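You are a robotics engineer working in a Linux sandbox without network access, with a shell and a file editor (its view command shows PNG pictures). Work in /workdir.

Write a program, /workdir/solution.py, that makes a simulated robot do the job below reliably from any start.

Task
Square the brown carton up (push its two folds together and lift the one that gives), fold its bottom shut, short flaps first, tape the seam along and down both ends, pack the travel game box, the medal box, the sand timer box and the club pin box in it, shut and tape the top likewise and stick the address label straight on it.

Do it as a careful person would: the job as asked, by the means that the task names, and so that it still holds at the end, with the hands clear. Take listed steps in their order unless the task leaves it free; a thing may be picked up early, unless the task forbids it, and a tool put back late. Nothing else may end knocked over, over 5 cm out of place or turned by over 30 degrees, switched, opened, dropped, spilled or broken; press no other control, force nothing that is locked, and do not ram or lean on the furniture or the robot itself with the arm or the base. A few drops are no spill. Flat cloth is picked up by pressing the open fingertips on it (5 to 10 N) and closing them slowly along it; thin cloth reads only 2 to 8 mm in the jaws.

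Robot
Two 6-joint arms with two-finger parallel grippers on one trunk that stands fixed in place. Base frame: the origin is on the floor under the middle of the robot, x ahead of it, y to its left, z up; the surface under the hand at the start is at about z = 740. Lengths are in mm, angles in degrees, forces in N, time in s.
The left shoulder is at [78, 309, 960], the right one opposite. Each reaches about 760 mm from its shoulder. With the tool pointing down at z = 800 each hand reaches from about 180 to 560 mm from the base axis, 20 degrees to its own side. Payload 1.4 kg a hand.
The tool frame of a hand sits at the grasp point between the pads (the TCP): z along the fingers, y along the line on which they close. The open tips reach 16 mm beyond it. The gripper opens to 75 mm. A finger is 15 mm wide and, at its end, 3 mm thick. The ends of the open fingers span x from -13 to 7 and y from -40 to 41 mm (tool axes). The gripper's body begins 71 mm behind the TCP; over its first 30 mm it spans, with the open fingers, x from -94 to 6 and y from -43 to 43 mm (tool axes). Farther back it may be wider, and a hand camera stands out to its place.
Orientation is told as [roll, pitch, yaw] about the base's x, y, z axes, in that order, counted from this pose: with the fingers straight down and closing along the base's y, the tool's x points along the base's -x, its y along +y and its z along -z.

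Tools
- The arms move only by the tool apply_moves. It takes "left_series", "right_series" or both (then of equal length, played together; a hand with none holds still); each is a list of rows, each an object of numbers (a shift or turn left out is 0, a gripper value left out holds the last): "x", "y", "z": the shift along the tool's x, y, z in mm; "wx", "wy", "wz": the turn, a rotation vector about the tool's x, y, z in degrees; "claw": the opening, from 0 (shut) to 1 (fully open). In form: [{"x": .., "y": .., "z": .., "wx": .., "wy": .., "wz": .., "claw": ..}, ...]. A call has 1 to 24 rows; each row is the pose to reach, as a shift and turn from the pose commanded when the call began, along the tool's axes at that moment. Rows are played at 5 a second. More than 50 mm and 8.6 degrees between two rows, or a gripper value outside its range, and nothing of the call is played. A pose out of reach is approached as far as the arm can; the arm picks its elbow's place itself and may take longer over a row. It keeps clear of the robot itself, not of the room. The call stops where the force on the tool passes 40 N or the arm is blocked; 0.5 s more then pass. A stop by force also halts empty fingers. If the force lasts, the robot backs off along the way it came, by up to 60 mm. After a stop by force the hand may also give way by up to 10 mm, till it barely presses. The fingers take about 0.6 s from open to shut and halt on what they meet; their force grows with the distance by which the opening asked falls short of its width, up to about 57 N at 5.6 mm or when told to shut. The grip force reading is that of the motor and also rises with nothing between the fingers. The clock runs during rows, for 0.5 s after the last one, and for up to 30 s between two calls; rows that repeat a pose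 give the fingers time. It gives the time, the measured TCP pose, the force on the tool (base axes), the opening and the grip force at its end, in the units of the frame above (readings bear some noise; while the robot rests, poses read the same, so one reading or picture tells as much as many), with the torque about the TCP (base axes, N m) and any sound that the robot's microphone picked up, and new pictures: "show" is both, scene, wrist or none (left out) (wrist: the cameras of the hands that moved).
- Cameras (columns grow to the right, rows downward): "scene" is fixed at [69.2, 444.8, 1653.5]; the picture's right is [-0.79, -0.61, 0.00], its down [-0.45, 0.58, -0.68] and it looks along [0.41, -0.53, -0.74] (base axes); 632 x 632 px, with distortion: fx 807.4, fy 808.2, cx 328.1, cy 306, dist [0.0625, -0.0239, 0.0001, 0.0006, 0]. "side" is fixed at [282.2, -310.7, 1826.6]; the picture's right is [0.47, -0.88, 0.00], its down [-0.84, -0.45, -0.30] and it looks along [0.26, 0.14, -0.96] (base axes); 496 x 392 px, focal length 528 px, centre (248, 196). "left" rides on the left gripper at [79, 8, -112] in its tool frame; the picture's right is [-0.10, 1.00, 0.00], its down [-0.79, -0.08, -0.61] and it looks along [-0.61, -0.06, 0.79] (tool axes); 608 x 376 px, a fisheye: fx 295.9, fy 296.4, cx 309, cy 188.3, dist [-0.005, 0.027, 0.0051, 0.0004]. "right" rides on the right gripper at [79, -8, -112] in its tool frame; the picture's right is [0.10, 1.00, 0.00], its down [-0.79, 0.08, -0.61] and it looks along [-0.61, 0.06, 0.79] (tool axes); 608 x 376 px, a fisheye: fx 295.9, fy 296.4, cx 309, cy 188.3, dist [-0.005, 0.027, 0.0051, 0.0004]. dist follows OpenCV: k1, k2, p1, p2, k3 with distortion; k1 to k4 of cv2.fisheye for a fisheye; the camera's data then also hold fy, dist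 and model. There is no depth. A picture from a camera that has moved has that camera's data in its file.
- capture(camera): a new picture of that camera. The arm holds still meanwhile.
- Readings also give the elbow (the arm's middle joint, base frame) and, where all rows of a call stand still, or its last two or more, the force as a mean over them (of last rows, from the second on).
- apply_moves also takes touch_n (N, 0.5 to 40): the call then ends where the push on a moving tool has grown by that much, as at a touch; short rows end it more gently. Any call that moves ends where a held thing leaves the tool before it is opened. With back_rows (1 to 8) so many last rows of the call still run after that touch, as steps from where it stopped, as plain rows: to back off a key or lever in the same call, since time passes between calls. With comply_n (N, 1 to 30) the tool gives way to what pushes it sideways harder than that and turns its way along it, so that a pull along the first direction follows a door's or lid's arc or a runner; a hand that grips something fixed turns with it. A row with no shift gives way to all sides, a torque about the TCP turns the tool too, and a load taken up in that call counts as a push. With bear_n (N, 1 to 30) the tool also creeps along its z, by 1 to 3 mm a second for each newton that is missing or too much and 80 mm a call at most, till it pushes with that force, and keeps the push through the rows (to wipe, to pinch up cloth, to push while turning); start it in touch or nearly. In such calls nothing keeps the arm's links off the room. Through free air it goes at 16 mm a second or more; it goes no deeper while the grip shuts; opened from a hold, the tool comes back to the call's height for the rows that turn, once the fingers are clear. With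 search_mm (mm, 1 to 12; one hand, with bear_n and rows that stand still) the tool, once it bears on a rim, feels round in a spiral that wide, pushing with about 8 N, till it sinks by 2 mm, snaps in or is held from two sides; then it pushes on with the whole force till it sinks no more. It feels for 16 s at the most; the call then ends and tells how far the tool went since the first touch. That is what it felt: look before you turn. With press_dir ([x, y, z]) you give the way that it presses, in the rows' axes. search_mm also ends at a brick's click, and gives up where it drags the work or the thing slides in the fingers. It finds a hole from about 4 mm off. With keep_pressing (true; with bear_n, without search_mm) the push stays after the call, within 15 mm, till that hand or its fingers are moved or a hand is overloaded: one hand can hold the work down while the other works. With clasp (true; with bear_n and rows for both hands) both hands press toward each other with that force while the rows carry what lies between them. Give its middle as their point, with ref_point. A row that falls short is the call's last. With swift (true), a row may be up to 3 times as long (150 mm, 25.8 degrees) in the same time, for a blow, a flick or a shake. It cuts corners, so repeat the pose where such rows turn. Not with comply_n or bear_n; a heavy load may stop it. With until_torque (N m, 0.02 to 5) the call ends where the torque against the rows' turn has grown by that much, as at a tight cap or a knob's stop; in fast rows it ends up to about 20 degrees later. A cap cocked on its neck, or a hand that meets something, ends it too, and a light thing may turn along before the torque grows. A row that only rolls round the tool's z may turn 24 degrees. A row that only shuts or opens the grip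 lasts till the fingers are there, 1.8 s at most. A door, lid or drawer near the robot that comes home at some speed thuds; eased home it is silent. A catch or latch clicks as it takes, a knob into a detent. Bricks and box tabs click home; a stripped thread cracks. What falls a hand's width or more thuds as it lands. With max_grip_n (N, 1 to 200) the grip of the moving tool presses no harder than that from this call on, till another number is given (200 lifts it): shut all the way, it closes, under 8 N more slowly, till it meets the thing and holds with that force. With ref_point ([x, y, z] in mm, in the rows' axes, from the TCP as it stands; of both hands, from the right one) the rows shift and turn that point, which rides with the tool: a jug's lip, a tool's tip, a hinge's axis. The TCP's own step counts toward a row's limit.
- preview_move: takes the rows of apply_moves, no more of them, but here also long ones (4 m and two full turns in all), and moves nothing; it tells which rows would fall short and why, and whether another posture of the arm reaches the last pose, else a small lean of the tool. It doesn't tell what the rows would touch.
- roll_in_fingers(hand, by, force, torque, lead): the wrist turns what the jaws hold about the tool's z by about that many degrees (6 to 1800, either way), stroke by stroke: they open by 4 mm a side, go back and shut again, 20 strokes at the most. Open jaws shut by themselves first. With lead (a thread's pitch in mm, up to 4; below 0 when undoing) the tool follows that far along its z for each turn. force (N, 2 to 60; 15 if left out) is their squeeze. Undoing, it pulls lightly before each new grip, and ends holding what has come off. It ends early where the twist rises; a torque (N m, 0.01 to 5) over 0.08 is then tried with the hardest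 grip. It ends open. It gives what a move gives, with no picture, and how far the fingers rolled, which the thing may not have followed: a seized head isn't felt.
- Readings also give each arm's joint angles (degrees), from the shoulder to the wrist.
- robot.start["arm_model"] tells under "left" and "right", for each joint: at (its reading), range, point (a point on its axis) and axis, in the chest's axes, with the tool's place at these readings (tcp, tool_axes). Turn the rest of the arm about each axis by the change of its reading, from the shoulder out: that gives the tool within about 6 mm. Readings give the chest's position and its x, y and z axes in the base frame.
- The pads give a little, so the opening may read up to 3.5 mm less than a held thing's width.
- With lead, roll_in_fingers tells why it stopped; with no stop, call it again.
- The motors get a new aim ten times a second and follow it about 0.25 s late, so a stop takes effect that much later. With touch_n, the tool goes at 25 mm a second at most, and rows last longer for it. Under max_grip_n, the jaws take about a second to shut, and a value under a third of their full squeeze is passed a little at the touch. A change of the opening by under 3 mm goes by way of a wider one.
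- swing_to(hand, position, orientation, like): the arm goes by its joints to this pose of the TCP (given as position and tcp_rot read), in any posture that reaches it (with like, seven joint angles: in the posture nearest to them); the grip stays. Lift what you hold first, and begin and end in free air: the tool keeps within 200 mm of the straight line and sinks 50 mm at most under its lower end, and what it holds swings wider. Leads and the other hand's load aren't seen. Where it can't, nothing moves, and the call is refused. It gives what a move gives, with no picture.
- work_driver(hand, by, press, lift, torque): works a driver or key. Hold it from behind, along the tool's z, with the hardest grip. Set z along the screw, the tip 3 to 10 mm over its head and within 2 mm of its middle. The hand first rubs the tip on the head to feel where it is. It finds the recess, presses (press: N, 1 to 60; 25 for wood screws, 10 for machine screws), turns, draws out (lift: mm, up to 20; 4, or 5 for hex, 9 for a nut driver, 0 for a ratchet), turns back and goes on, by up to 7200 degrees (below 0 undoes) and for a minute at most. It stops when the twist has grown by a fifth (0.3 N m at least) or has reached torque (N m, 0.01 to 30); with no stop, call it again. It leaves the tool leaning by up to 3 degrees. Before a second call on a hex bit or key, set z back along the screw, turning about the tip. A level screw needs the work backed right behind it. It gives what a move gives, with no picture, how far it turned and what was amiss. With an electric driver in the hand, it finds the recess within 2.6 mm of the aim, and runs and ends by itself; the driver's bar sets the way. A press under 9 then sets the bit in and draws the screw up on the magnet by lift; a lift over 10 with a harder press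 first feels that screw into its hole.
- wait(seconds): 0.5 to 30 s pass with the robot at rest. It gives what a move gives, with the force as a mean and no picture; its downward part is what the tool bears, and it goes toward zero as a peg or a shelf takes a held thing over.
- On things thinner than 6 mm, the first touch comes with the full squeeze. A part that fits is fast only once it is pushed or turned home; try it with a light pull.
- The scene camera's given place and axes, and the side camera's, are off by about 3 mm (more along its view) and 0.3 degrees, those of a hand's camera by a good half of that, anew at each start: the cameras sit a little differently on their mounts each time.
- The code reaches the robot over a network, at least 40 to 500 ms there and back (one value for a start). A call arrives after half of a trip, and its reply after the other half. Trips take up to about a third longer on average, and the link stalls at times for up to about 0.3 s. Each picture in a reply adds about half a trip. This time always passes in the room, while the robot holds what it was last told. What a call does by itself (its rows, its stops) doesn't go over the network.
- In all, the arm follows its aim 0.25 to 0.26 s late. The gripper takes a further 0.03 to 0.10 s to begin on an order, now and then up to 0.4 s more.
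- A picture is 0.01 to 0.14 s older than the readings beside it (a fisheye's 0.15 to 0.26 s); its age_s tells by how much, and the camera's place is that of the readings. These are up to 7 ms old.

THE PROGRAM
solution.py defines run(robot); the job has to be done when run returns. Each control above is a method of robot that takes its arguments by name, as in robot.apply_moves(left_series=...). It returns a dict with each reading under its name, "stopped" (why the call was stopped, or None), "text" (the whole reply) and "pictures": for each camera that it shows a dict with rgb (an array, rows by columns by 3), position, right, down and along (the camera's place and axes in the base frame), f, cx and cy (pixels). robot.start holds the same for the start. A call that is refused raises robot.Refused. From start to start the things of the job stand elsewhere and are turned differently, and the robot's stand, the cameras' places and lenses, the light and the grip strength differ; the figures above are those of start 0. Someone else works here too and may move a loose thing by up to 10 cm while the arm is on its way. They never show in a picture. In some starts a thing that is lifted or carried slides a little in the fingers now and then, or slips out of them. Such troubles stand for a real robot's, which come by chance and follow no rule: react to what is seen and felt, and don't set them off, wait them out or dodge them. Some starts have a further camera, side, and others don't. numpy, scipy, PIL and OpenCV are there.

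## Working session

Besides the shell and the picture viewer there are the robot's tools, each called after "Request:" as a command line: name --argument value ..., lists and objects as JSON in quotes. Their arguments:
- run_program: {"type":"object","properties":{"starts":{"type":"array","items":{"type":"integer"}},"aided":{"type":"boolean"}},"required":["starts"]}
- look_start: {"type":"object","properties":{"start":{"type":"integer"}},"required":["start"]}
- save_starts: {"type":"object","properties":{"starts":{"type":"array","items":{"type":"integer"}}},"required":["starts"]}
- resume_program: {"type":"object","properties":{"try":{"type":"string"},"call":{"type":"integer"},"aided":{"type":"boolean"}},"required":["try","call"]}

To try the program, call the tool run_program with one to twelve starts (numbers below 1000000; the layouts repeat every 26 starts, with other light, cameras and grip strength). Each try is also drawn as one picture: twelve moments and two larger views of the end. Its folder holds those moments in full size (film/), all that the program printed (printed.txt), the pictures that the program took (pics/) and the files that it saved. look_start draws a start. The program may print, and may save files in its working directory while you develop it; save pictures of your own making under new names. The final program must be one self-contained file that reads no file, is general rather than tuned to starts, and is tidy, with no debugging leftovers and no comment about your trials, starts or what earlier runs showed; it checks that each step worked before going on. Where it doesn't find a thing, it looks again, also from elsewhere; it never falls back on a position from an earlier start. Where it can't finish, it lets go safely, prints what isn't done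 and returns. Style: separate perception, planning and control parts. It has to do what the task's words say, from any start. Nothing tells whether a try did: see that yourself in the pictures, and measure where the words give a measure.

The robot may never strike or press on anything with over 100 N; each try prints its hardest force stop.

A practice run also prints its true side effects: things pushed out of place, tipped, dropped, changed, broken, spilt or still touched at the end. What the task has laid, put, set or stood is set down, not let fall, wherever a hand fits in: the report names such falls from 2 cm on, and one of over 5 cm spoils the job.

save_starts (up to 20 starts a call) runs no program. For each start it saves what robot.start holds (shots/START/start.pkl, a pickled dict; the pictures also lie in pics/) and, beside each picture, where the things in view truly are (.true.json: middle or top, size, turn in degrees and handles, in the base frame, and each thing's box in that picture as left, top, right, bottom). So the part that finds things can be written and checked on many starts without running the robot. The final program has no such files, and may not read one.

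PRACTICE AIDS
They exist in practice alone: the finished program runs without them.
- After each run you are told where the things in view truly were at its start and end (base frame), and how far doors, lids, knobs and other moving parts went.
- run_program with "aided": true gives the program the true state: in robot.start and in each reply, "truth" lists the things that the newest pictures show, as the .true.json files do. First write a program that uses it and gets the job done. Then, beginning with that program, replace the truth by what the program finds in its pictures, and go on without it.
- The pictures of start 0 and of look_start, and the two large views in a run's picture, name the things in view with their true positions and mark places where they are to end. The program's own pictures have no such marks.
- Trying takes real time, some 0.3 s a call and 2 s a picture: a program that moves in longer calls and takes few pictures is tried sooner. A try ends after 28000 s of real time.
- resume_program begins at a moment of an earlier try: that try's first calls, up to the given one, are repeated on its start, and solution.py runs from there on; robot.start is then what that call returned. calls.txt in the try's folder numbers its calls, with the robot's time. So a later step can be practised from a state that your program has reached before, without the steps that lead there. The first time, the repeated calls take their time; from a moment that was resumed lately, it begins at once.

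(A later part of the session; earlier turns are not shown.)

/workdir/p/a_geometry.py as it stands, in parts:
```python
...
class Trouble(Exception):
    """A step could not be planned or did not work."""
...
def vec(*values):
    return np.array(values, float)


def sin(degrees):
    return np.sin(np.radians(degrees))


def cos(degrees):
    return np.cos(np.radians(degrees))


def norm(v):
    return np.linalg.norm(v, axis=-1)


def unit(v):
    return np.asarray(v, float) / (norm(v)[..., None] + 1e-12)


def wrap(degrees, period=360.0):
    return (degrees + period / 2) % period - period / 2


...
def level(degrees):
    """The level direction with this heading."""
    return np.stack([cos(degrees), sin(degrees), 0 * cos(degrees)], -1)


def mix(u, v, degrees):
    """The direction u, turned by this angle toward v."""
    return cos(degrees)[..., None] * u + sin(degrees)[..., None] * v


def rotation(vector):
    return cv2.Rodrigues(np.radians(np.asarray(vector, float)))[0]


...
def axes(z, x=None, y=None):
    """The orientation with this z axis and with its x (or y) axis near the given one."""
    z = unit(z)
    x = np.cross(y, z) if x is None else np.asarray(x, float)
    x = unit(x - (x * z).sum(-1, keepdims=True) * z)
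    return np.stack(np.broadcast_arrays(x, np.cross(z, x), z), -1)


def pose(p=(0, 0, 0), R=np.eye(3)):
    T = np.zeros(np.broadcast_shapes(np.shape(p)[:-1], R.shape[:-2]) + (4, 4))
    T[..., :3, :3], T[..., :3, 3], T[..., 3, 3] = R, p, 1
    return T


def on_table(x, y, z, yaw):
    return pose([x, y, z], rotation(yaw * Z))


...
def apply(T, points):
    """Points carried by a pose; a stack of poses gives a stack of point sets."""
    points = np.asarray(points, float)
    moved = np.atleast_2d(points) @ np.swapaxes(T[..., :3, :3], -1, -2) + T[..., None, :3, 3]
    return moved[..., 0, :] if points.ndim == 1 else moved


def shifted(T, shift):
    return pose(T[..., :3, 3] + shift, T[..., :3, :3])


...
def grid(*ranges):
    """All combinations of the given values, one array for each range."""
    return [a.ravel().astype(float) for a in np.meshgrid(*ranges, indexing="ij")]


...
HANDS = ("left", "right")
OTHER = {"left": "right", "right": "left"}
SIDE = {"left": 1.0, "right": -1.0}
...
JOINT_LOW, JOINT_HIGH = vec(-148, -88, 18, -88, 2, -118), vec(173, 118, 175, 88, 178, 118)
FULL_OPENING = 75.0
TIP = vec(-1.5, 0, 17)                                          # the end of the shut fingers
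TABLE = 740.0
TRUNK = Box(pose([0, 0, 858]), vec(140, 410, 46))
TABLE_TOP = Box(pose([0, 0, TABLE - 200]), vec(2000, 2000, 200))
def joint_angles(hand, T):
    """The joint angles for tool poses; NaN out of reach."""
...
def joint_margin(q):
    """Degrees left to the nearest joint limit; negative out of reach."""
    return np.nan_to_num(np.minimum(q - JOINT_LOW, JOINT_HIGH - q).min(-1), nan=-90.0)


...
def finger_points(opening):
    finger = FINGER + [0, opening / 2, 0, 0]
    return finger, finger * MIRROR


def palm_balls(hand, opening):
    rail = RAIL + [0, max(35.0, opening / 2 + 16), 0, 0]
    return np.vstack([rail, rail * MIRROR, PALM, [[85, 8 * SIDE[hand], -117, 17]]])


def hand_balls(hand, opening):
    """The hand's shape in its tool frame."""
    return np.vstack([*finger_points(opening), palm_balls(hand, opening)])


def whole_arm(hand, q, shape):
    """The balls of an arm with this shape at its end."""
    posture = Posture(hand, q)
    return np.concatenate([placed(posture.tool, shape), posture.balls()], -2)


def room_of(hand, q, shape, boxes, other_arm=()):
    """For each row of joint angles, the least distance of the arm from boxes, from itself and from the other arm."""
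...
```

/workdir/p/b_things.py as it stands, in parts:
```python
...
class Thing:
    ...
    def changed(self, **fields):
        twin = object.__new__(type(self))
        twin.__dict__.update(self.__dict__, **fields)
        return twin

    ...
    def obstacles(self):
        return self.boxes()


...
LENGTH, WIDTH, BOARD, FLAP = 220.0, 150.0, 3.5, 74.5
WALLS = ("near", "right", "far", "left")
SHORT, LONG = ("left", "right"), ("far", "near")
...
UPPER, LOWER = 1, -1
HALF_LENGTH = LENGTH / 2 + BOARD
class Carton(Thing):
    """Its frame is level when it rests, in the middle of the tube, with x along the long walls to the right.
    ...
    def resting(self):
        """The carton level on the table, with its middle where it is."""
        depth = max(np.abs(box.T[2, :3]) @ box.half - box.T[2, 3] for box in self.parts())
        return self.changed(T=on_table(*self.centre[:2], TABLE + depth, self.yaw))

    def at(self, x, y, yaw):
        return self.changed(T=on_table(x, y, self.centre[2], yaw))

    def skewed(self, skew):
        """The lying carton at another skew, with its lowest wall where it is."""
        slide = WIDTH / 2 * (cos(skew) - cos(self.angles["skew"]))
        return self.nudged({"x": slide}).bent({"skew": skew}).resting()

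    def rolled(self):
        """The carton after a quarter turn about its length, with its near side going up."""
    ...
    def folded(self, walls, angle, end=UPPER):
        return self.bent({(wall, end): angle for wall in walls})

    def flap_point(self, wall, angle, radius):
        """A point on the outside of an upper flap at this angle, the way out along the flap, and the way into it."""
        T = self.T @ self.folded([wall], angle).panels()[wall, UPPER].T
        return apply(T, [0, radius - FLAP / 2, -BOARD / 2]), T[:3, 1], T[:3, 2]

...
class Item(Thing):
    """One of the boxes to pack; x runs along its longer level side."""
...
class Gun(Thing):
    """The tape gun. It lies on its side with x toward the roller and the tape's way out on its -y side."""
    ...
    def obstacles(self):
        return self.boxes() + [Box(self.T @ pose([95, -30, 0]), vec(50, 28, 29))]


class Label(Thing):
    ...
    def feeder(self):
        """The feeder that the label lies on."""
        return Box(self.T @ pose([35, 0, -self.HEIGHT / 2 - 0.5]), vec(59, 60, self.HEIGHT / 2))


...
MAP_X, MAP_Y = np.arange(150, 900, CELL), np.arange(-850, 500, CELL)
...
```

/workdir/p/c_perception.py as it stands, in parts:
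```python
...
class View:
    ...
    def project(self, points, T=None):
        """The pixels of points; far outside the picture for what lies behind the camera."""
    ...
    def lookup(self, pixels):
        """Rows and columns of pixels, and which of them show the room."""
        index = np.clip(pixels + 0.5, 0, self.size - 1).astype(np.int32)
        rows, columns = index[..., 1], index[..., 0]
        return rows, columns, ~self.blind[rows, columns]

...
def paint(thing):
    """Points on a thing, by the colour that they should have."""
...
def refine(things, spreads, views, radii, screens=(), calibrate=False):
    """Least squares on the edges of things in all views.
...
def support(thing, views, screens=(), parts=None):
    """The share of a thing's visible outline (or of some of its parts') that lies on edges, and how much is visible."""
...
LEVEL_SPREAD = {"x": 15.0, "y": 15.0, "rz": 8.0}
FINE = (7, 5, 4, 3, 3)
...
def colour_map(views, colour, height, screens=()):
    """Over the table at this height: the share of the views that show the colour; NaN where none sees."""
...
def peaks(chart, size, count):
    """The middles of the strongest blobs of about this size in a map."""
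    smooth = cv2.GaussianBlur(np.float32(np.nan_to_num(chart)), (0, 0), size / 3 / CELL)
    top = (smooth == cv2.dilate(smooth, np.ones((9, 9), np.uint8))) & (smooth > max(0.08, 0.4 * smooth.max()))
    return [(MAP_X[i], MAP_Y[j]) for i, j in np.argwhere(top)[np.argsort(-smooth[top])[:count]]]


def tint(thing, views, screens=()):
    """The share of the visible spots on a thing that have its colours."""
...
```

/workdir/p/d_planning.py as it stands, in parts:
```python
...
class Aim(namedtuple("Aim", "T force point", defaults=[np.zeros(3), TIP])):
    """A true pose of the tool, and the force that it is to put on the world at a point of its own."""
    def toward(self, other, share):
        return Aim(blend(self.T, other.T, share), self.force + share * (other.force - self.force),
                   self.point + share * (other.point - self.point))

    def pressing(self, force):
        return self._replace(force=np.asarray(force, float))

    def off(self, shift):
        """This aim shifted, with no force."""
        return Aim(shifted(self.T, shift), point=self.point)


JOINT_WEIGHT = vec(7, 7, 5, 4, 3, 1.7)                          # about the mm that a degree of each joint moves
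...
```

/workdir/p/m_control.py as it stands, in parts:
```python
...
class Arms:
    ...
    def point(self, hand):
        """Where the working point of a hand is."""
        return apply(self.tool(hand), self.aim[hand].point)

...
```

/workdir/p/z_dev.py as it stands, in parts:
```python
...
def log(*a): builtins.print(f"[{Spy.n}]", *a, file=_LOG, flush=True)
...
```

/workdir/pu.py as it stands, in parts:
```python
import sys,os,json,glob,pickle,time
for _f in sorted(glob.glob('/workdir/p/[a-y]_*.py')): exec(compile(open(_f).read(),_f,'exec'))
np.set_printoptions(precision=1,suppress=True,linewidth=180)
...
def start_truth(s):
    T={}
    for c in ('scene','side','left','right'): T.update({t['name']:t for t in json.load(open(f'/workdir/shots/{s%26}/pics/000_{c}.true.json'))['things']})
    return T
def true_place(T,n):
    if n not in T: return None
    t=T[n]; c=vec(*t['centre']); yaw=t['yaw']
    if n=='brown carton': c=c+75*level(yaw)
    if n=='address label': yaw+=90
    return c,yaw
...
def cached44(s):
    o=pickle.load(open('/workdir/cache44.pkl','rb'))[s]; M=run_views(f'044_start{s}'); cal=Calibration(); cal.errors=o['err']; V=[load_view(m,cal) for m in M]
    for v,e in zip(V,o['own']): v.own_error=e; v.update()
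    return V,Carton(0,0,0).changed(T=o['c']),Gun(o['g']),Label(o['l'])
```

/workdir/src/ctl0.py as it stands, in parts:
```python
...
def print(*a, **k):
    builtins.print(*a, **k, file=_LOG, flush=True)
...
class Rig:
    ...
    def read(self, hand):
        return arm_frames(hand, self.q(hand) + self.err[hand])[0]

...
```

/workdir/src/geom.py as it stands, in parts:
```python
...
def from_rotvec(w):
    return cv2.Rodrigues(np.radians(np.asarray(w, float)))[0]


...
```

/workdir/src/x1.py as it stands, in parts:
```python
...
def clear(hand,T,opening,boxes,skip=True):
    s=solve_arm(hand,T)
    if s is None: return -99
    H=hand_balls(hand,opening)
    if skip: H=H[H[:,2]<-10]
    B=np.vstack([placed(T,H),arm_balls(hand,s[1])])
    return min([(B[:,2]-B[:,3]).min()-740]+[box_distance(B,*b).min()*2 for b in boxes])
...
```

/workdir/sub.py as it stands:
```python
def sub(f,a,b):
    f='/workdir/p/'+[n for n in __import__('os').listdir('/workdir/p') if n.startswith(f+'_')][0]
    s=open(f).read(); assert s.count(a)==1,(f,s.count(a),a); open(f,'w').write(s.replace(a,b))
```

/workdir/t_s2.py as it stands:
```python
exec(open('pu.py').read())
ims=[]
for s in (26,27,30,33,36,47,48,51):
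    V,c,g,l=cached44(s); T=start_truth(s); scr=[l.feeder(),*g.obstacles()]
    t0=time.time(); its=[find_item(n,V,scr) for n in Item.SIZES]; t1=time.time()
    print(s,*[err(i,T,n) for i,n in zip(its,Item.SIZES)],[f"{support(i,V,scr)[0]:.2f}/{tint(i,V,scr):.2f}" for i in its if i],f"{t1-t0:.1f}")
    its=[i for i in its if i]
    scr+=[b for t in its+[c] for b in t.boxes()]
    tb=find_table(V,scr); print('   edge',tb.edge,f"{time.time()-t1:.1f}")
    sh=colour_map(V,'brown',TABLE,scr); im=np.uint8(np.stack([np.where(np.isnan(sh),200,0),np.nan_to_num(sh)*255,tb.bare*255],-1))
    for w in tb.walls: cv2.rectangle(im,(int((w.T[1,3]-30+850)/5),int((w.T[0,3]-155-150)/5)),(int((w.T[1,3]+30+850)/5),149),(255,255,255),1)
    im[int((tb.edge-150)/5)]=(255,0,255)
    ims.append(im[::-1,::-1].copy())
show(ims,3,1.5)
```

View /workdir/view/a.jpg

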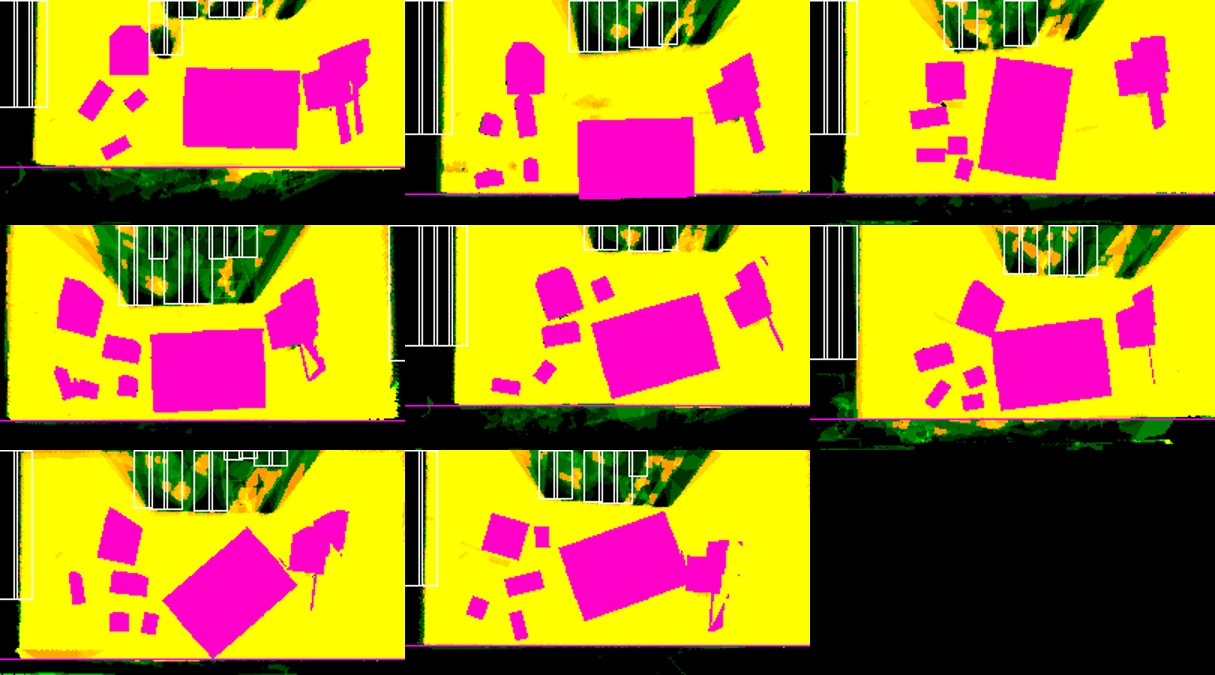

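```bash
cd /workdir && cat > ed.py <<'EOF'
from sub import sub
sub('c','''    standing = cv2.morphologyEx(np.uint8(cv2.blur(np.float32(share < 0.3), (5, 5)) > 0.6), cv2.MORPH_OPEN,
                                np.ones((9, 9), np.uint8)) * (MAP_X > edge + 200)[:, None]
''','''    over_table = bare[(MAP_X > edge + 20) & (MAP_X < edge + 200)].mean(0) > 0.7
    covered = cv2.blur(np.float32((share < 0.7) & over_table), (5, 5)) > 0.5
    standing = cv2.morphologyEx(np.uint8(covered), cv2.MORPH_OPEN, np.ones((7, 15), np.uint8)) * (MAP_X > edge + 200)[:, None]
''')
EOF
python3 ed.py; cat > t_s3.py <<'EOF'
exec(open('pu.py').read())
V,c,g,l=cached44(26); scr=[l.feeder(),*g.obstacles()]; n='medal box'
print(peaks(colour_map(V,'blue',TABLE+16,scr),50,2))
p,yaw=true_place(start_truth(26),n); it=Item(n,on_table(*p,yaw)); it,=refine([it],[LEVEL_SPREAD],V,FINE,scr)
print(it.centre,support(it,V,scr),tint(it,V,scr),[round(tint(it,[v],scr),2) for v in V])
for v in V:
    r,cc,seen=v.lookup(v.project(paint(it)['blue'])); m=np.median(v.rgb[r,cc],0); print(v.camera,seen.sum(),m,np.log((m[0]+5)/(m[1]+5))*10,np.log((m[2]+5)/(m[1]+5))*10)
EOF
timeout 100 python3 t_s3.py;  timeout 300 python3 t_s2.py >/dev/null
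```

```text
[(np.float64(720.0), np.float64(-50.0))]
[727.3 -48.1 753. ] (np.float64(0.8044692737430168), np.int64(179)) 0.45454545454545453 [np.float64(0.71), np.float64(0.56), np.float64(0.0), np.float64(0.4), np.float64(0.56), np.float64(0.0), np.float64(0.29), np.float64(0.0), np.float64(0.36), np.float64(0.48), np.float64(0.76), np.float64(0.0)]
scene 25 [48. 58. 94.] -1.7284281283941083 4.519851237430572
side 25 [55. 64. 99.] -1.3976194237515873 4.102843945441133
left 0 [50. 47. 43.] 0.5608946665104357 -0.8004270767353637
right 25 [ 79.  89. 112.] -1.1247798342669033 2.188791525277523
left 25 [ 94. 104. 131.] -0.9622803209455377 2.2130700350690837
left 0 [51. 49. 47.] 0.3636764417087479 -0.3774032798284709
left 25 [112. 114. 136.] -0.1694955831377332 1.696363972666389
left 25 [137. 134. 153.] 0.2135312447056906 1.2812109989627507
right 25 [105. 108. 128.] -0.2690745291992438 1.6296130950941323
right 25 [ 73.  73. 113.] 0.0 4.1397579777607305
right 25 [ 59.  72. 107.] -1.8492233849401194 3.746934494414107
right 0 [21. 26. 41.] -1.7589066646366416 3.9465419200394876
```

View /workdir/view/a.jpg

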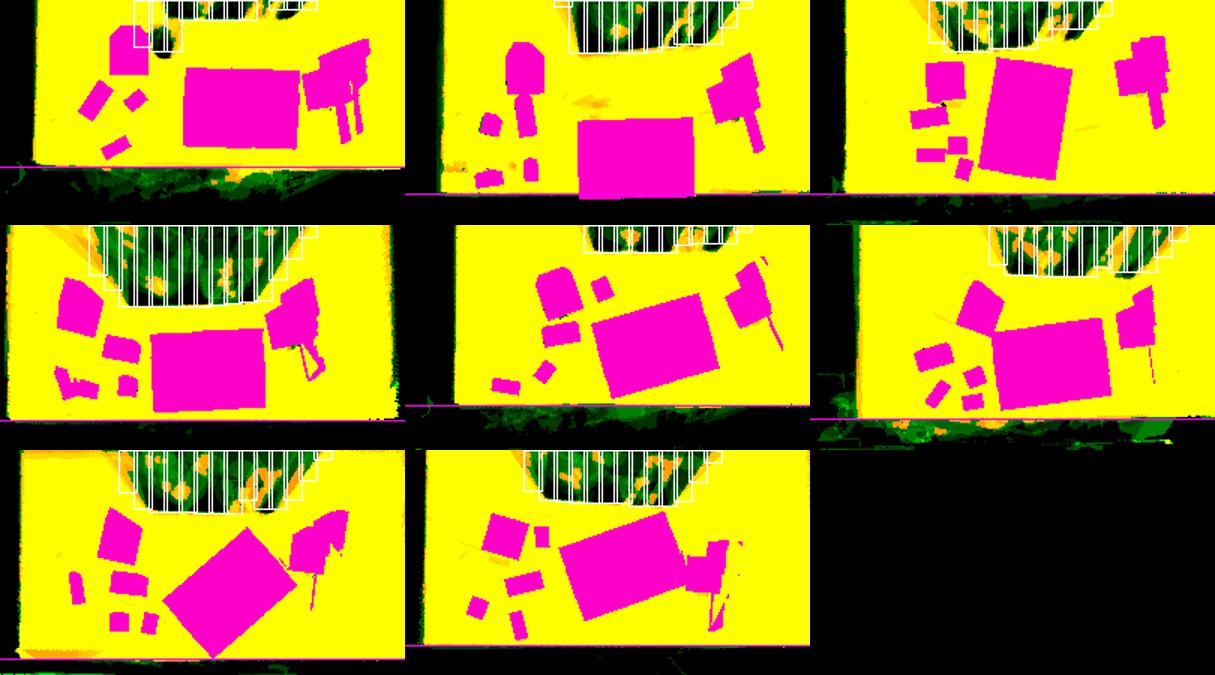

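```bash
cd /workdir && python3 - <<'EOF'
from sub import sub
sub('c','tint(thing, views, screens) > 0.5','tint(thing, views, screens) > 0.33')
sub('c','(v > 0.24) & (u < 0)','(v > 0.18) & (u < 0)')
EOF
grep -n -A8 "^def gun\|^def grasp" src/*.py | cut -d- -f3- | head -30
cat > t_w.py <<'EOF'
exec(open('pu.py').read())
def gunpose(C,s,z,lean):
    d=-level(C[2]); x=-Z*cos(lean)-d*sin(lean); 
    y=d*cos(lean)-Z*sin(lean)
    R=np.column_stack([x,y,np.cross(x,y)])
    return pose(vec(C[0],C[1],z)+d*s-R@Gun.ROLLER,R)
for pitch,gx in ((30,-55),(15,-55),(45,-55)):
  H=pose([gx,-17,-3],axes([sin(pitch),0,-cos(pitch)],y=-Y))
  for lid in (920.5,848):
    print('pitch',pitch,'lid',lid)
    for yaw in (-40,-50,-60,-70,-80):
        row=[]
        for x in (380,420,460):
            for y in (-100,-170,-240):
                K=[(-160,-52,0),(-126,-52,0),(-126,24,0),(20,12,0),(100,12,20),(100,12,52),(132,12,52),(126,-60,52),(135,-60,35),(160,-60,35)]
                q=joint_angles('right',np.array([gunpose((x,y,yaw),s,lid+z,l)@H for s,z,l in K])); m=joint_margin(q)
                k=m.argmin(); j=np.nan_to_num(np.minimum(q[k]-JOINT_LOW,JOINT_HIGH-q[k])).argmin()
                row.append(f"{m.min():4.0f}/{k}j{j}")
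            row.append('|')
        print(yaw,*row)
EOF
timeout 100 python3 t_w.py
```

```text
    return pose([gx,-17,gz],axes([sin(t),0,-cos(t)],y=-Y if flip else Y))
src/ctl0.py:188:def gun(c,psi,s,z,lean):
    d=level(psi);gx=-Z*cos(lean)-d*sin(lean);gy=-d*cos(lean)+Z*sin(lean)
    R=np.column_stack([gx,gy,np.cross(gx,gy)])
    return pose(vec(c[0],c[1],z)+d*s-R@ROLLER,R)
pitch 30 lid 920.5
-40  -90/0j5  -90/0j5  -90/0j5 |  -90/0j5  -90/0j5  -90/0j5 |  -90/0j5  -90/0j5  -90/0j5 |
-50  -90/0j5  -90/0j5  -90/0j5 |  -90/0j5  -90/0j5  -90/0j5 |  -90/0j5  -90/0j5  -90/0j5 |
-60  -90/0j5  -90/0j5  -90/0j5 |  -90/0j5  -90/0j5  -90/0j5 |  -90/0j5  -90/0j5  -90/0j5 |
-70  -90/0j5  -90/0j5  -90/0j5 |  -90/0j5  -90/0j5  -90/0j5 |  -90/0j5  -90/0j5  -90/0j5 |
-80  -90/0j5  -90/0j5  -90/0j5 |  -90/0j5  -90/0j5  -90/0j5 |  -90/0j5  -90/0j5  -90/0j5 |
pitch 30 lid 848
-40  -90/0j5  -90/0j5  -90/0j5 |  -90/0j5  -90/0j5  -90/0j5 |  -90/0j5  -90/0j5  -90/0j5 |
-50  -90/0j5  -90/0j5  -90/0j5 |  -90/0j5  -90/0j5  -90/0j5 |  -90/0j5  -90/0j5  -90/0j5 |
-60  -90/0j5  -90/0j5  -90/0j5 |  -90/0j5  -90/0j5  -90/0j5 |  -90/0j5  -90/0j5  -90/0j5 |
-70  -90/0j5  -90/0j5  -90/0j5 |  -90/0j5  -90/0j5  -90/0j5 |  -90/0j5  -90/0j5  -90/0j5 |
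-80  -90/0j5  -90/0j5  -90/0j5 |  -90/0j5  -90/0j5  -90/0j5 |  -90/0j5  -90/0j5  -90/0j5 |
pitch 15 lid 920.5
-40  -90/0j5  -90/0j5  -90/0j5 |  -90/0j5  -90/0j5  -90/0j5 |  -90/0j5  -90/0j5  -90/0j5 |
-50  -90/0j5  -90/0j5  -90/0j5 |  -90/0j5  -90/0j5  -90/0j5 |  -90/0j5  -90/0j5  -90/0j5 |
-60  -90/0j5  -90/0j5  -90/0j5 |  -90/0j5  -90/0j5  -90/0j5 |  -90/0j5  -90/0j5  -90/0j5 |
-70  -90/0j5  -90/0j5  -90/0j5 |  -90/0j5  -90/0j5  -90/0j5 |  -90/0j5  -90/0j5  -90/0j5 |
-80  -90/0j5  -90/0j5  -90/0j5 |  -90/0j5  -90/0j5  -90/0j5 |  -90/0j5  -90/0j5  -90/0j5 |
pitch 15 lid 848
-40  -90/0j5  -90/0j5  -90/0j5 |  -90/0j5  -90/0j5  -90/0j5 |  -90/0j5  -90/0j5  -90/0j5 |
-50  -90/0j5  -90/0j5  -90/0j5 |  -90/0j5  -90/0j5  -90/0j5 |  -90/0j5  -90/0j5  -90/0j5 |
-60  -90/0j5  -90/0j5  -90/0j5 |  -90/0j5  -90/0j5  -90/0j5 |  -90/0j5  -90/0j5  -90/0j5 |
-70  -90/0j5  -90/0j5  -90/0j5 |  -90/0j5  -90/0j5  -90/0j5 |  -90/0j5  -90/0j5  -90/0j5 |
-80  -90/0j5  -90/0j5  -90/0j5 |  -90/0j5  -90/0j5  -90/0j5 |  -90/0j5  -90/0j5  -90/0j5 |
pitch 45 lid 920.5
-40  -90/0j5  -90/0j5  -90/0j5 |  -90/0j5  -90/0j5  -90/0j5 |  -90/0j5  -90/0j5  -90/0j5 |
-50  -90/0j5  -90/0j5  -90/0j5 |  -90/0j5  -90/0j5  -90/0j5 |  -90/0j5  -90/0j5  -90/0j5 |
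-60  -90/0j5  -90/0j5  -90/0j5 |  -90/0j5  -90/0j5  -90/0j5 |  -90/0j5  -90/0j5  -90/0j5 |
-70  -90/0j5  -90/0j5  -90/0j5 |  -90/0j5  -90/0j5  -90/0j5 |  -90/0j5  -90/0j5  -90/0j5 |
-80  -90/0j5  -90/0j5  -90/0j5 |  -90/0j5  -90/0j5  -90/0j5 |  -90/0j5  -90/0j5  -90/0j5 |
pitch 45 lid 848
-40  -90/0j5  -90/0j5  -90/0j5 |  -90/0j5  -90/0j5  -90/0j5 |  -90/0j5  -90/0j5  -90/0j5 |
-50  -90/0j5  -90/0j5  -90/0j5 |  -90/0j5  -90/0j5  -90/0j5 |  -90/0j5  -90/0j5  -90/0j5 |
-60  -90/0j5  -90/0j5  -90/0j5 |  -90/0j5  -90/0j5  -90/0j5 |  -90/0j5  -90/0j5  -90/0j5 |
-70  -90/0j5  -90/0j5  -90/0j5 |  -90/0j5  -90/0j5  -90/0j5 |  -90/0j5  -90/0j5  -90/0j5 |
-80  -90/0j5  -90/2j5  -90/2j5 |  -90/0j5  -90/0j5  -90/0j5 |  -90/0j5  -90/0j5  -90/0j5 |
```

```bash
cd /workdir && sed -i 's/y=d\*cos(lean)-Z\*sin(lean)/y=-d*cos(lean)+Z*sin(lean)/; s/(-40,-50,-60,-70,-80)/(-40,-50,-60,-70)/; s/(15,-55),(45,-55)/(15,-55)/' t_w.py && timeout 100 python3 t_w.py
```

```text
pitch 30 lid 920.5
-40   25/6j4   24/6j4   12/2j3 |   30/6j4   25/2j3  -90/2j1 |   14/2j2  -90/2j1  -90/0j1 |
-50   21/6j4   21/6j4   21/6j4 |   25/6j4   26/6j4   25/2j3 |   29/6j4   31/6j4   14/2j2 |
-60   18/6j4   19/6j4   20/6j4 |   21/6j4   22/6j4   24/6j4 |   25/6j4   26/6j4   29/6j4 |
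-70  -90/6j1   17/6j4   18/6j4 |  -90/6j1   19/6j4   21/6j4 |  -90/6j1   22/6j4   25/6j4 |
pitch 30 lid 848
-40   25/6j4   24/6j4   19/7j2 |   30/6j4   29/7j2   14/7j2 |   35/6j4   28/7j2   14/7j2 |
-50   21/6j4   21/6j4   21/6j4 |   25/6j4   26/6j4   27/6j4 |   29/6j4   31/6j4   28/7j2 |
-60   18/6j4   19/6j4   20/6j4 |   21/6j4   22/6j4   24/6j4 |   25/6j4   26/6j4   29/6j4 |
-70   17/6j4   17/6j4   18/6j4 |   18/6j4   19/6j4   21/6j4 |   20/6j4   22/6j4   25/6j4 |
pitch 15 lid 920.5
-40   32/6j4   23/7j2   13/7j2 |   36/0j4   22/7j2   11/7j2 |   36/0j4   23/7j2   12/7j2 |
-50   26/6j4   26/6j4   21/7j2 |   32/6j4   34/6j4   21/7j2 |   38/6j4   36/0j4   22/7j2 |
-60   22/6j4   22/6j4   23/6j4 |   27/6j4   28/6j4   31/6j4 |   32/6j4   34/6j4   35/7j2 |
-70   17/6j4   18/6j4   20/6j4 |   21/6j4   23/6j4   26/6j4 |   25/6j4   28/6j4   32/6j4 |
pitch 15 lid 848
-40   26/8j2   13/8j2    0/7j2 |   27/8j2   14/7j2   -1/7j2 |   29/8j2   15/7j2    0/7j2 |
-50   26/6j4   23/8j2   11/8j2 |   32/6j4   24/8j2   12/8j2 |   38/7j3   27/8j2   14/7j2 |
-60   22/6j4   22/6j4   20/8j2 |   27/6j4   28/6j4   22/8j2 |   32/6j4   34/6j4   25/8j2 |
-70   17/6j4   18/6j4   20/6j4 |   21/6j4   23/6j4   26/6j4 |   25/6j4   28/6j4   32/6j4 |
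```

```bash
cd /workdir
cat > p/e_strokes.py <<'EOF'
# =============================================================================
# PLANNING: choosing how to hold the hand
# =============================================================================
DIRECTIONS_DOWN = vec(*[(tilt, azimuth) for tilt in range(0, 91, 10)
                        for azimuth in np.linspace(0, 360, max(1, round(36 * sin(tilt))), endpoint=False)]).T
ORIENTATIONS = (axes(mix(-Z, level(DIRECTIONS_DOWN[1]), DIRECTIONS_DOWN[0]), y=level(DIRECTIONS_DOWN[1] + 90))[:, None]
                @ np.array([rotation(roll * Z) for roll in range(0, 360, 15)])).reshape(-1, 3, 3)
ROOM_WANTED, ROOM_NEEDED, MARGIN_WANTED, MARGIN_NEEDED = 14.0, 5.0, 16.0, 4.0
EYE, SIGHT = vec(79, 0, -112), unit(vec(-0.49, 0, 0.87))        # a hand's camera, and its clearest line of sight


def turned(axis, degrees):
    """Rotations about an axis."""
    return Rotation.from_rotvec(np.multiply.outer(degrees, axis), degrees=True).as_matrix()


def slant(R, direction):
    """The angle between the fingers and a direction."""
    return np.degrees(np.arccos(np.clip(R[..., 2] @ direction, -1, 1)))


def reach(p, R, point=TIP, force=0 * Z):
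    """The aim that brings a point of the tool to p."""
    return Aim(pose(p - (R * point[..., None, :]).sum(-1), R), np.asarray(force, float), point)


def touch(p, R, way, force=0.0):
    """The aim at which the fingertips touch a surface at p, and press it this way."""
    return reach(p, R, TIP + np.clip(6 * way @ R, -1, 1) * vec(5.5, 3, 0), force * way)


def working_shape(hand, opening):
    """The hand's shape for a stroke: toward their tips, the fingers may come ever nearer to things."""
    fingers = np.vstack(finger_points(opening))
    fingers[:, 3] = -np.maximum(0, ROOM_WANTED - 0.2 * (TIP[2] - fingers[:, 2]))
    return np.vstack([fingers, palm_balls(hand, opening)])


Choice = namedtuple("Choice", "index cost arm")


def choose(hand, stages, cost, opening=0.0, other_arm=None, needed=ROOM_NEEDED):
    """The cheapest of many ways to do a stroke, allowing for joint limits and for room.

    Each stage is an aim, which holds one pose for each way, and the boxes that are about then. The result also has
    the arm's balls at each stage, and other_arm is the same of the other arm.
    """
    q = joint_angles(hand, np.stack([aim.T for aim, _ in stages], 1))
    margin = joint_margin(q).min(1)
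    cost = np.where(margin > MARGIN_NEEDED, cost + 1.5 * np.maximum(0, MARGIN_WANTED - margin), np.inf)
    order, shape = np.argsort(cost)[:np.isfinite(cost).sum()], working_shape(hand, opening)
    best, least = None, np.inf
    for first in range(0, len(order), 60):
        ways = order[first:first + 60]
        room = np.full(len(ways), ROOM_WANTED)
        for k, (_, boxes) in enumerate(stages):
            open_ = (room > needed) & (cost[ways] + 3 * (ROOM_WANTED - room) < least)
            ways, room = ways[open_], room[open_]
            if len(ways):
                others = () if other_arm is None else other_arm[k % len(other_arm)]
                room = np.minimum(room, room_of(hand, q[ways, k], shape, boxes, others))
        for way, total in zip(ways, np.where(room > needed, cost[ways] + 3 * (ROOM_WANTED - room), np.inf)):
            best, least = (way, total) if total < least else (best, least)
    if best is None:
        raise Trouble(f"the {hand} hand has no room or no reach")
    #D LAST.append((hand, int(least), int(margin[best]), int(min(room_of(hand, q[best, k][None], shape, b, () if other_arm is None else other_arm[k % len(other_arm)])[0] for k, (_, b) in enumerate(stages)))))
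    return Choice(best, least, whole_arm(hand, q[best], hand_balls(hand, opening)))


#D LAST = []
def viewpoint(hand, target, way, span, near, boxes, other_arm):
    """An aim from which a hand's camera sees the target from about this far and this way, near some joint angles."""
    R = ORIENTATIONS[ORIENTATIONS @ SIGHT @ way > cos(50)]
    R, spans = np.concatenate([R] * 3), np.repeat(span * vec(0.85, 1, 1.2), len(R))
    aim = Aim(pose(target - spans[:, None] * (R @ SIGHT) - R @ EYE, R))
    cost = (60 * (1 - R @ SIGHT @ way) + np.abs(spans / span - 1) * 30
            + np.nan_to_num(norm((joint_angles(hand, aim.T) - near) * JOINT_WEIGHT)) / 25)
    wide = [box._replace(half=box.half + 30) for box in boxes if box is not TRUNK] + [TRUNK]
    return Aim(aim.T[choose(hand, [(aim, wide)], cost, FULL_OPENING, [other_arm], needed=12).index])


# =============================================================================
# PLANNING: strokes on the carton
# =============================================================================
TABLE_FRICTION = 0.27


def between(start, goal, share):
    """The carton part of the way from one place on the table to another."""
    x, y, _ = (1 - share) * start.centre + share * goal.centre
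    return start.at(x, y, start.yaw + share * wrap(goal.yaw - start.yaw))


class Slide:
    """Two fingertips press on the flat carton and draw it over the table."""

    FORCE = 3.5

    def __init__(self, carton, goal, boxes):
        line = level(90 - wrap(goal.yaw - carton.yaw) / 2 - carton.yaw)
        self.spots = {hand: 85 * SIDE[hand] * line + 3 * Z for hand in HANDS}
        places = [between(carton, goal, share) for share in (0, 0.5, 1)]
        self.R, arm = {}, None
        for hand in HANDS:
            R = ORIENTATIONS[np.abs(slant(ORIENTATIONS, -Z) - 40) < 21]
            stages = [(self.aim(hand, place, R=R).off(up * Z), boxes) for place in places for up in (0, 40)]
            choice = choose(hand, stages, np.abs(slant(R, -Z) - 35) / 3 + 25 * SIDE[hand] * R[:, 1, 2], other_arm=arm)
            self.R[hand], arm = R[choice.index], choice.arm

    def aim(self, hand, carton, toward=None, R=None):
        aim = touch(apply(carton.T, self.spots[hand]), self.R[hand] if R is None else R, -Z, self.FORCE)
        if toward is None:
            return aim
        way = unit(apply(toward.T, self.spots[hand]) - apply(carton.T, self.spots[hand]))
        return aim.pressing(aim.force + TABLE_FRICTION * (self.FORCE + 0.5) * way)


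class Squaring:
    """The left fingers stop the fold that lies on the table; the right ones push the other fold and lift it."""

    CHEEK, BACKED, OVER = 9.0, 100, 135
    FORCES = vec(2, 8, 12, 20, 30, 40, 50, 60, 70), vec(12, 22, 20, 16, 12, 9, 7, 6, 5)

    def __init__(self, carton, boxes):
        lean, flip = grid(range(-20, 51, 5), (-1, 1))
        self.style, arm = {}, None
        for hand in ("right", "left"):
            skews = (2, 45, 90, self.BACKED) + ((self.OVER,) if hand == "right" else ())
            stages = [(self.aim(hand, carton, skew, style=(lean, flip)), boxes + carton.skewed(skew).boxes()) for skew in skews]
            choice = choose(hand, stages, np.abs(lean - 5) / 3, other_arm=arm)
            self.style[hand], arm = (lean[choice.index], flip[choice.index]), choice.arm

    @staticmethod
    def folds(carton, skew):
        """The inner corners of the left fold and of the right one."""
        corner = vec(LENGTH / 2 + WIDTH / 2 * cos(skew), 0, WIDTH / 2 * sin(skew))
        return apply(carton.skewed(skew).T, [-corner, corner])

    def aim(self, hand, carton, skew, share=1.0, style=None):
        """The aim at this skew, with a share of the force that it takes."""
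        lean, flip = style or self.style[hand]
        along, (low, high) = carton.T[:3, 0], self.folds(carton, skew)
        way = unit(low - high)
        force = share * np.interp(skew, *self.FORCES) * way
        tilt = np.interp(skew, (40, 80), (33, 48)) if hand == "left" else np.interp(skew, (15, 90), (5, -25))
        R = turned(along, lean) @ axes(mix(-Z, SIDE[hand] * along, tilt), y=np.multiply.outer(flip, along))
        if hand == "left":
            foot = touch(low - 6 * along - BOARD * Z, R, -Z)
            return foot.pressing(-force * [1, 1, 0] * (skew <= 90) - 3 * Z)
        cheek = vec(-1.5, 0, self.CHEEK) - 5 * np.multiply.outer(flip, Y)
        if skew > 90:
            return reach(high + along + 3 * Z, R, cheek, share * (-0.7 * along - np.interp(skew, (100, 115), (4.5, 3)) * Z))
        return reach(high - BOARD * way + 2.5 * Z * (skew <= 10), R, cheek, force - share * Z * (skew > 25))


class Carry:
    """The hands clasp the carton by its short walls: two left fingertips steer it, the right tip is a pivot."""

    FORCE, OPENING, LIFT = 5.0, 60.0, 16.0

    def __init__(self, carton, goal, roll, boxes):
        self.goal, self.roll = goal, roll
        path = self.path(carton)
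        places = [path[0], *path[1:-1:4], path[-1]]
        spin, tilt = grid(range(0, 360, 15), range(-50, 51, 10))
        line = mix(Y, Z, spin)
        options = {"left": axes(mix(X, np.cross(X, line), tilt), y=line),
                   "right": ORIENTATIONS[np.abs(slant(ORIENTATIONS, -between(carton, goal, 0.5).T[:3, 0]) - 45) < 22]}
        costs = {"left": np.abs(tilt) / 4,
                 "right": sum(np.abs(slant(options["right"], -place.T[:3, 0]) - 45) for place in (carton, goal)) / 4}
        self.R, arm = {}, None
        for hand, R in options.items():
            stages = [(self.aim(hand, place, R=R), boxes + place.boxes()) for place in places]
            stages += [(self.aim(hand, place, back=30, R=R), boxes) for place in (path[0], path[-1])]
            choice = choose(hand, stages, costs[hand], self.OPENING * (hand == "left"), arm)
            self.R[hand], arm = R[choice.index], choice.arm

    def path(self, carton):
        """The carton on its way: lifted, moved while it rolls, and set down."""
        places = []
        for share in np.linspace(0, 1, 13):
            T = between(carton, self.goal, share).T @ pose(R=rotation(-self.roll * share * X))
            lowest = min(box.T[2, 3] - np.abs(box.T[2, :3]) @ box.half for box in carton.changed(T=T).boxes())
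            places.append(carton.changed(T=shifted(T, (TABLE + self.LIFT - lowest) * Z)))
        return [carton, *places, carton.changed(T=shifted(places[-1].T, -(self.LIFT + 3) * Z))]

    def aim(self, hand, carton, share=0.0, back=0.0, R=None):
        R = self.R[hand] if R is None else R
        way = SIDE[hand] * carton.T[:3, 0]
        aim = touch(carton.centre - (HALF_LENGTH + back) * way, carton.T[:3, :3] @ R if hand == "left" else R, way)
        return aim.pressing(share * (self.FORCE * way + 0.6 * Z))


class ShortFlaps:
    """Each hand folds the short flap on its side, both at once, and bends it well in so that it stays."""

    RADIUS, TORQUE = 57.0, 200.0

    def __init__(self, carton, deepest, boxes):
        upright = ORIENTATIONS[slant(ORIENTATIONS, -Z) < 41]
        index, lean, aside = grid(range(len(upright)), (20, 40), (-30, 0, 30))
        options = upright[index.astype(int)], lean, aside
        self.style, arm = {}, None
        for hand in ("right", "left"):
            stages = [(self.aim(hand, carton, angle, back=back, style=options), boxes + carton.folded(SHORT, angle).boxes())
                      for angle, back in ((deepest, 0), (0, 0), (0, 25), (45, 0), (90, 0), (120, 0))]
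            start = slant(stages[1][0].T[:, :3, :3], carton.flap_point(hand, 0, 0)[2])
            cost = np.abs(aside) / 4 + np.maximum(0, start - 55) / 2 + slant(options[0], -Z) / 10
            choice = choose(hand, stages, cost, other_arm=arm)
            self.style[hand], arm = [option[choice.index] for option in options], choice.arm

    def aim(self, hand, carton, angle, share=0.0, back=0.0, style=None):
        R, lean, aside = style or self.style[hand]
        p, _, way = carton.flap_point(hand, angle, self.RADIUS)
        across = carton.T[:3, 1]
        R = turned(-SIDE[hand] * across, lean * np.interp(angle, (20, 120), (1, 0))) @ R
        return touch(p + np.multiply.outer(aside, across) - back * way, R, way, share * self.TORQUE / self.RADIUS)


class LongFlaps:
    """One hand folds a long flap while the other backs the carton from the opposite side."""

    RADIUS, TORQUE = 61.0, 430.0
    WALL, OPENING = {"left": "far", "right": "near"}, {"left": 0.0, "right": FULL_OPENING}
    BACKING_HEIGHT = {"left": -12.0, "right": 25.0}

    def __init__(self, carton, boxes):
        along, across = carton.T[:3, 0], carton.T[:3, 1]
        tilt, flip = grid(range(35, 71, 5), (-1, 1))
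        options = {"right": axes(mix(-Z, across, tilt), y=np.multiply.outer(flip, along)),
                   "left": ORIENTATIONS[(slant(ORIENTATIONS, -across) < 70) & (slant(ORIENTATIONS, -Z) < 71)]}
        self.R, arm = {}, None
        for hand, R in options.items():
            wall = self.WALL[hand]
            stages = [(self.aim(hand, carton, angle, radius, back=back, R=R), boxes + carton.folded([wall], angle).boxes())
                      for angle, radius, back in ((0, None, 0), (0, None, 25), (45, None, 0), (90, None, 0),
                                                  (0, self.BACKING_HEIGHT[hand], 0))]
            cost = np.abs(slant(R, -SIDE[hand] * across) - 40) / 2 + np.abs(slant(R, -Z) - 52) / 3
            choice = choose(hand, stages, cost, self.OPENING[hand], arm)
            self.R[hand], arm = R[choice.index], choice.arm[[4, 4, 4, 4, 3]]

    def aim(self, hand, carton, angle, radius=None, force=0.0, back=0.0, R=None):
        p, _, way = carton.flap_point(self.WALL[hand], angle, radius or self.RADIUS)
        return touch(p - back * way, self.R[hand] if R is None else R, way, force)

    def aims(self, pusher, carton, angle, share=0.0, back=0.0):
        force, backer = share * self.TORQUE / self.RADIUS, OTHER[pusher]
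        return {pusher: self.aim(pusher, carton, angle, force=force, back=back),
                backer: self.aim(backer, carton, 0, self.BACKING_HEIGHT[backer], 0.9 * force * cos(angle), back)}


EOF
cat >> pu.py <<'EOF'
def exec_dev():
    for _f in sorted(glob.glob('/workdir/p/[a-y]_*.py')): exec(compile(open(_f).read().replace('#D ',''),_f,'exec'),globals())
EOF
cat > t_p1.py <<'EOF'
exec(open('pu.py').read()); exec_dev()
B=[TRUNK,TABLE_TOP]
def T(f):
    LAST.clear(); t=time.time()
    try: r=f()
    except Trouble as e: r=None
    return (' '.join(f"{h[0]}{c:3d}/{m:2d}/{r_:2d}" for h,c,m,r_ in LAST)).ljust(21)+('|' if r else 'X')
t0=time.time()
print('squaring')
for yaw in (-60,-75,-90,-102):
    for x in (380,460,535):
        print(yaw,x,*[T(lambda:Squaring(Carton(x,y,yaw),B)) for y in (-150,-220,-290,-340)])
print(time.time()-t0)
def up(x,y,yaw): return Carton(x,y,yaw).skewed(90).rolled().at(x,y,yaw)
for name,fl in (('bottom',0),('top',90)):
  print(name,'short, long')
  for yaw in (-50,-60):
    for x in (400,440,470):
        print(yaw,x,*[T(lambda:ShortFlaps(up(x,y,yaw).folded(WALLS,fl,LOWER).resting(),150,B))+T(lambda:LongFlaps(up(x,y,yaw).folded(WALLS,fl,LOWER).resting().folded(SHORT,90),B)) for y in (-130,-190,-250)])
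print(time.time()-t0)
EOF
timeout 550 python3 t_p1.py
```

```text
squaring
-60 380 r  5/29/12 l 15/23/10| r  5/37/12 l 15/30/10| r  5/34/12 l 12/40/12| r  5/28/12 l 12/43/12|
-60 460 r  5/16/12 l  4/36/12| r  6/25/12 l  4/45/12| r  8/20/12 l  4/40/12| r 11/25/12 l  4/36/12|
-60 535 r 14/14/12 l  4/53/12| r 15/17/11 l  4/50/12| r 23/20/10 l  4/44/12| r 35/18/ 7 l  4/41/12|
-75 380 r  5/19/12 l  4/35/12| r  5/29/12 l  4/43/12| r  5/36/12 l  4/52/12| r  5/37/12 l  4/48/12|
-75 460 r  6/18/12 l  4/52/12| r  5/22/12 l  4/58/12| r  5/24/12 l  4/58/12| r  6/24/12 l  4/54/12|
-75 535 r 10/24/12 l  4/51/12| r  8/17/12 l  4/55/12| r 11/29/12 l  4/44/12| r 15/24/11 l  4/24/12|
-90 380 r  8/19/12 l  4/45/12| r  5/19/12 l  4/49/12| r  5/28/12 l  4/53/12| r  5/33/12 l  4/56/12|
-90 460 r 10/17/12 l  4/43/12| r  6/16/12 l  4/47/12| r  5/19/12 l  4/40/12| r  5/25/12 l  4/19/12|
-90 535 r 15/20/11 l  4/31/12| r 10/18/12 l  6/27/12| r  8/21/12 l  9/29/12| r  8/24/12 l 12/17/12|
-102 380 r 11/17/12 l  4/40/12| r  6/16/12 l  4/43/12| r  5/20/12 l  4/43/12| r  5/26/12 l  4/22/12|
-102 460 r 16/14/11 l  4/33/12| r 10/17/12 l  6/29/12| r  7/15/12 l  7/18/12| r  6/22/12 l 12/25/12|
-102 535 r 27/24/ 9 l 12/27/12| r 15/18/11 l 15/29/11| r 11/25/12 l 31/20/ 6| r 10/23/12           X
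1.4337763786315918
bottom short, long
-50 400 r 30/14/10           Xr  1/30/13 l  6/19/14| r 38/14/10           Xr  1/31/13 l  6/15/14| r 41/16/ 9           Xr  1/37/13 l 10/25/13|
-50 440 r 31/14/10           Xr  1/36/13 l 10/24/13| r 38/14/10           Xr  1/37/13 l 11/15/13| r 44/28/10           Xr  1/42/13 l 28/12/11|
-50 470 r 34/16/10           Xr  1/42/13 l 20/12/12| r 37/14/10           Xr  1/43/13 l 26/14/11| r 44/22/10           Xr  1/46/13           X
-60 400 r 21/11/12 l 35/19/ 5|r  1/28/13 l 16/13/12| r 24/16/11 l 35/23/ 5|r  1/27/13 l 23/24/11| r 31/18/11           Xr  1/30/13           X
-60 440 r 24/23/11 l 35/41/ 5|r  1/33/13 l 31/17/ 8| r 25/15/11 l 35/33/ 5|r  1/32/13           X r 38/11/11           Xr  1/35/13           X
-60 470 r 24/17/11 l 35/36/ 5|r  1/38/13           X r 34/ 9/11 l 35/17/ 5|r  1/37/13           X r 41/13/ 8           Xr  1/39/13           X
top short, long
-50 400 r 23/19/11           Xr  1/17/13 l  5/28/14| r 30/17/10           Xr  1/18/13 l  6/22/14| r 33/13/10           Xr  1/24/13 l 10/34/13|
-50 440 r 23/19/11           Xr  1/25/13 l  9/17/13| r 32/ 9/11           Xr  1/26/13 l 10/28/13| r 35/19/10           Xr  1/31/13 l 15/19/12|
-50 470 r 31/14/10           Xr  1/31/13 l 10/22/13| r 37/14/10           Xr  1/32/13 l 15/16/12| r 41/16/ 9           Xr  1/36/13 l 35/14/ 8|
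-60 400 r 14/21/12 l 35/33/ 5|r  2/15/13 l 10/19/13| r 17/17/12           Xr  5/13/13 l 12/21/12| r 23/14/13           Xr  1/16/13 l 26/13/11|
-60 440 r 14/21/12 l 35/40/ 5|r  1/21/13 l 23/24/11| r 23/14/13           Xr  1/20/13 l 31/18/ 8| r 31/28/11           Xr  1/23/13           X
-60 470 r 17/14/12 l 35/31/ 5|r  1/27/13           X r 24/18/11 l 35/39/ 5|r  1/26/13           X r 31/22/11           Xr  1/28/13           X
19.174870014190674
```

```bash
cd /workdir && python3 - <<'EOF'
from sub import sub
sub('e','''        for hand in ("right", "left"):
            stages = [(self.aim(hand, carton, angle, back=back, style=options)''','''        for hand in HANDS:
            stages = [(self.aim(hand, carton, angle, back=back, style=options)''')
sub('e','''+ slant(options[0], -Z) / 10
''','''+ slant(options[0], -Z) / 10
            cost -= 20 * SIDE[hand] * options[0][:, :, 2] @ carton.T[:3, 0]
''')
s=open('t_p1.py').read()
a=s.index("print('squaring')"); b=s.index("def up(")
s=s[:a]+s[b:]
s=s.replace("(-50,-60)","(-42,-50,-57)").replace("(400,440,470)","(400,440)")
open('t_p1.py','w').write(s)
EOF
timeout 550 python3 t_p1.py
```

```text
bottom short, long
-42 400 l  5/25/13           Xr  1/34/13 l  2/16/14| l 11/13/10           Xr  1/37/13 l  6/25/14| l 25/36/ 5           Xr  1/29/13 l  6/16/14|
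-42 440 l  6/27/10           Xr  1/40/13 l  6/26/14| l 25/37/ 5           Xr  1/43/13 l  6/28/14| l 25/24/ 5           Xr  1/36/13 l  8/14/14|
-50 400 l  5/19/13           Xr  1/30/13 l  6/19/14| l 15/14/ 8           Xr  1/31/13 l  6/15/14|                      Xr  1/37/13 l 10/25/13|
-50 440 l  7/26/ 9           Xr  1/36/13 l 10/24/13|                      Xr  1/37/13 l 11/15/13|                      Xr  1/42/13 l 28/12/11|
-57 400 l  3/24/11           Xr  1/28/13 l  8/18/14| l 13/14/ 8           Xr  1/28/13 l 23/27/10|                      Xr  1/31/13 l 32/11/ 9|
-57 440 l 10/27/ 8           Xr  1/34/13 l 25/21/ 9|                      Xr  1/33/13 l 41/14/ 6|                      Xr  1/37/13           X
top short, long
-42 400 l -1/27/13           Xr  1/21/13 l  2/29/14| l  6/32/10           Xr  1/25/13 l  2/24/14| l 25/41/ 5           Xr  1/32/13 l  6/19/14|
-42 440 l  5/31/13           Xr  1/29/13 l  6/34/14| l 16/ 9/10           Xr  1/32/13 l  6/30/14| l 25/36/ 5           Xr  1/39/13 l  6/31/14|
-50 400 l -1/27/13           Xr  1/17/13 l  5/28/14| l  7/27/ 9           Xr  1/18/13 l  6/22/14|                      Xr  1/24/13 l 10/34/13|
-50 440 l  5/27/13           Xr  1/25/13 l  9/17/13| l 20/10/ 8           Xr  1/26/13 l 10/28/13|                      Xr  1/31/13 l 15/19/12|
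-57 400 l -1/27/13           Xr  2/15/13 l  7/19/14| l  3/19/11           Xr  3/14/13 l  8/22/14|                      Xr  1/18/13 l 23/19/10|
-57 440 l  3/31/11           Xr  1/22/13 l 23/24/10| l 18/10/ 8           Xr  1/21/13 l 25/23/ 9|                      Xr  1/25/13           X
13.465764999389648
```

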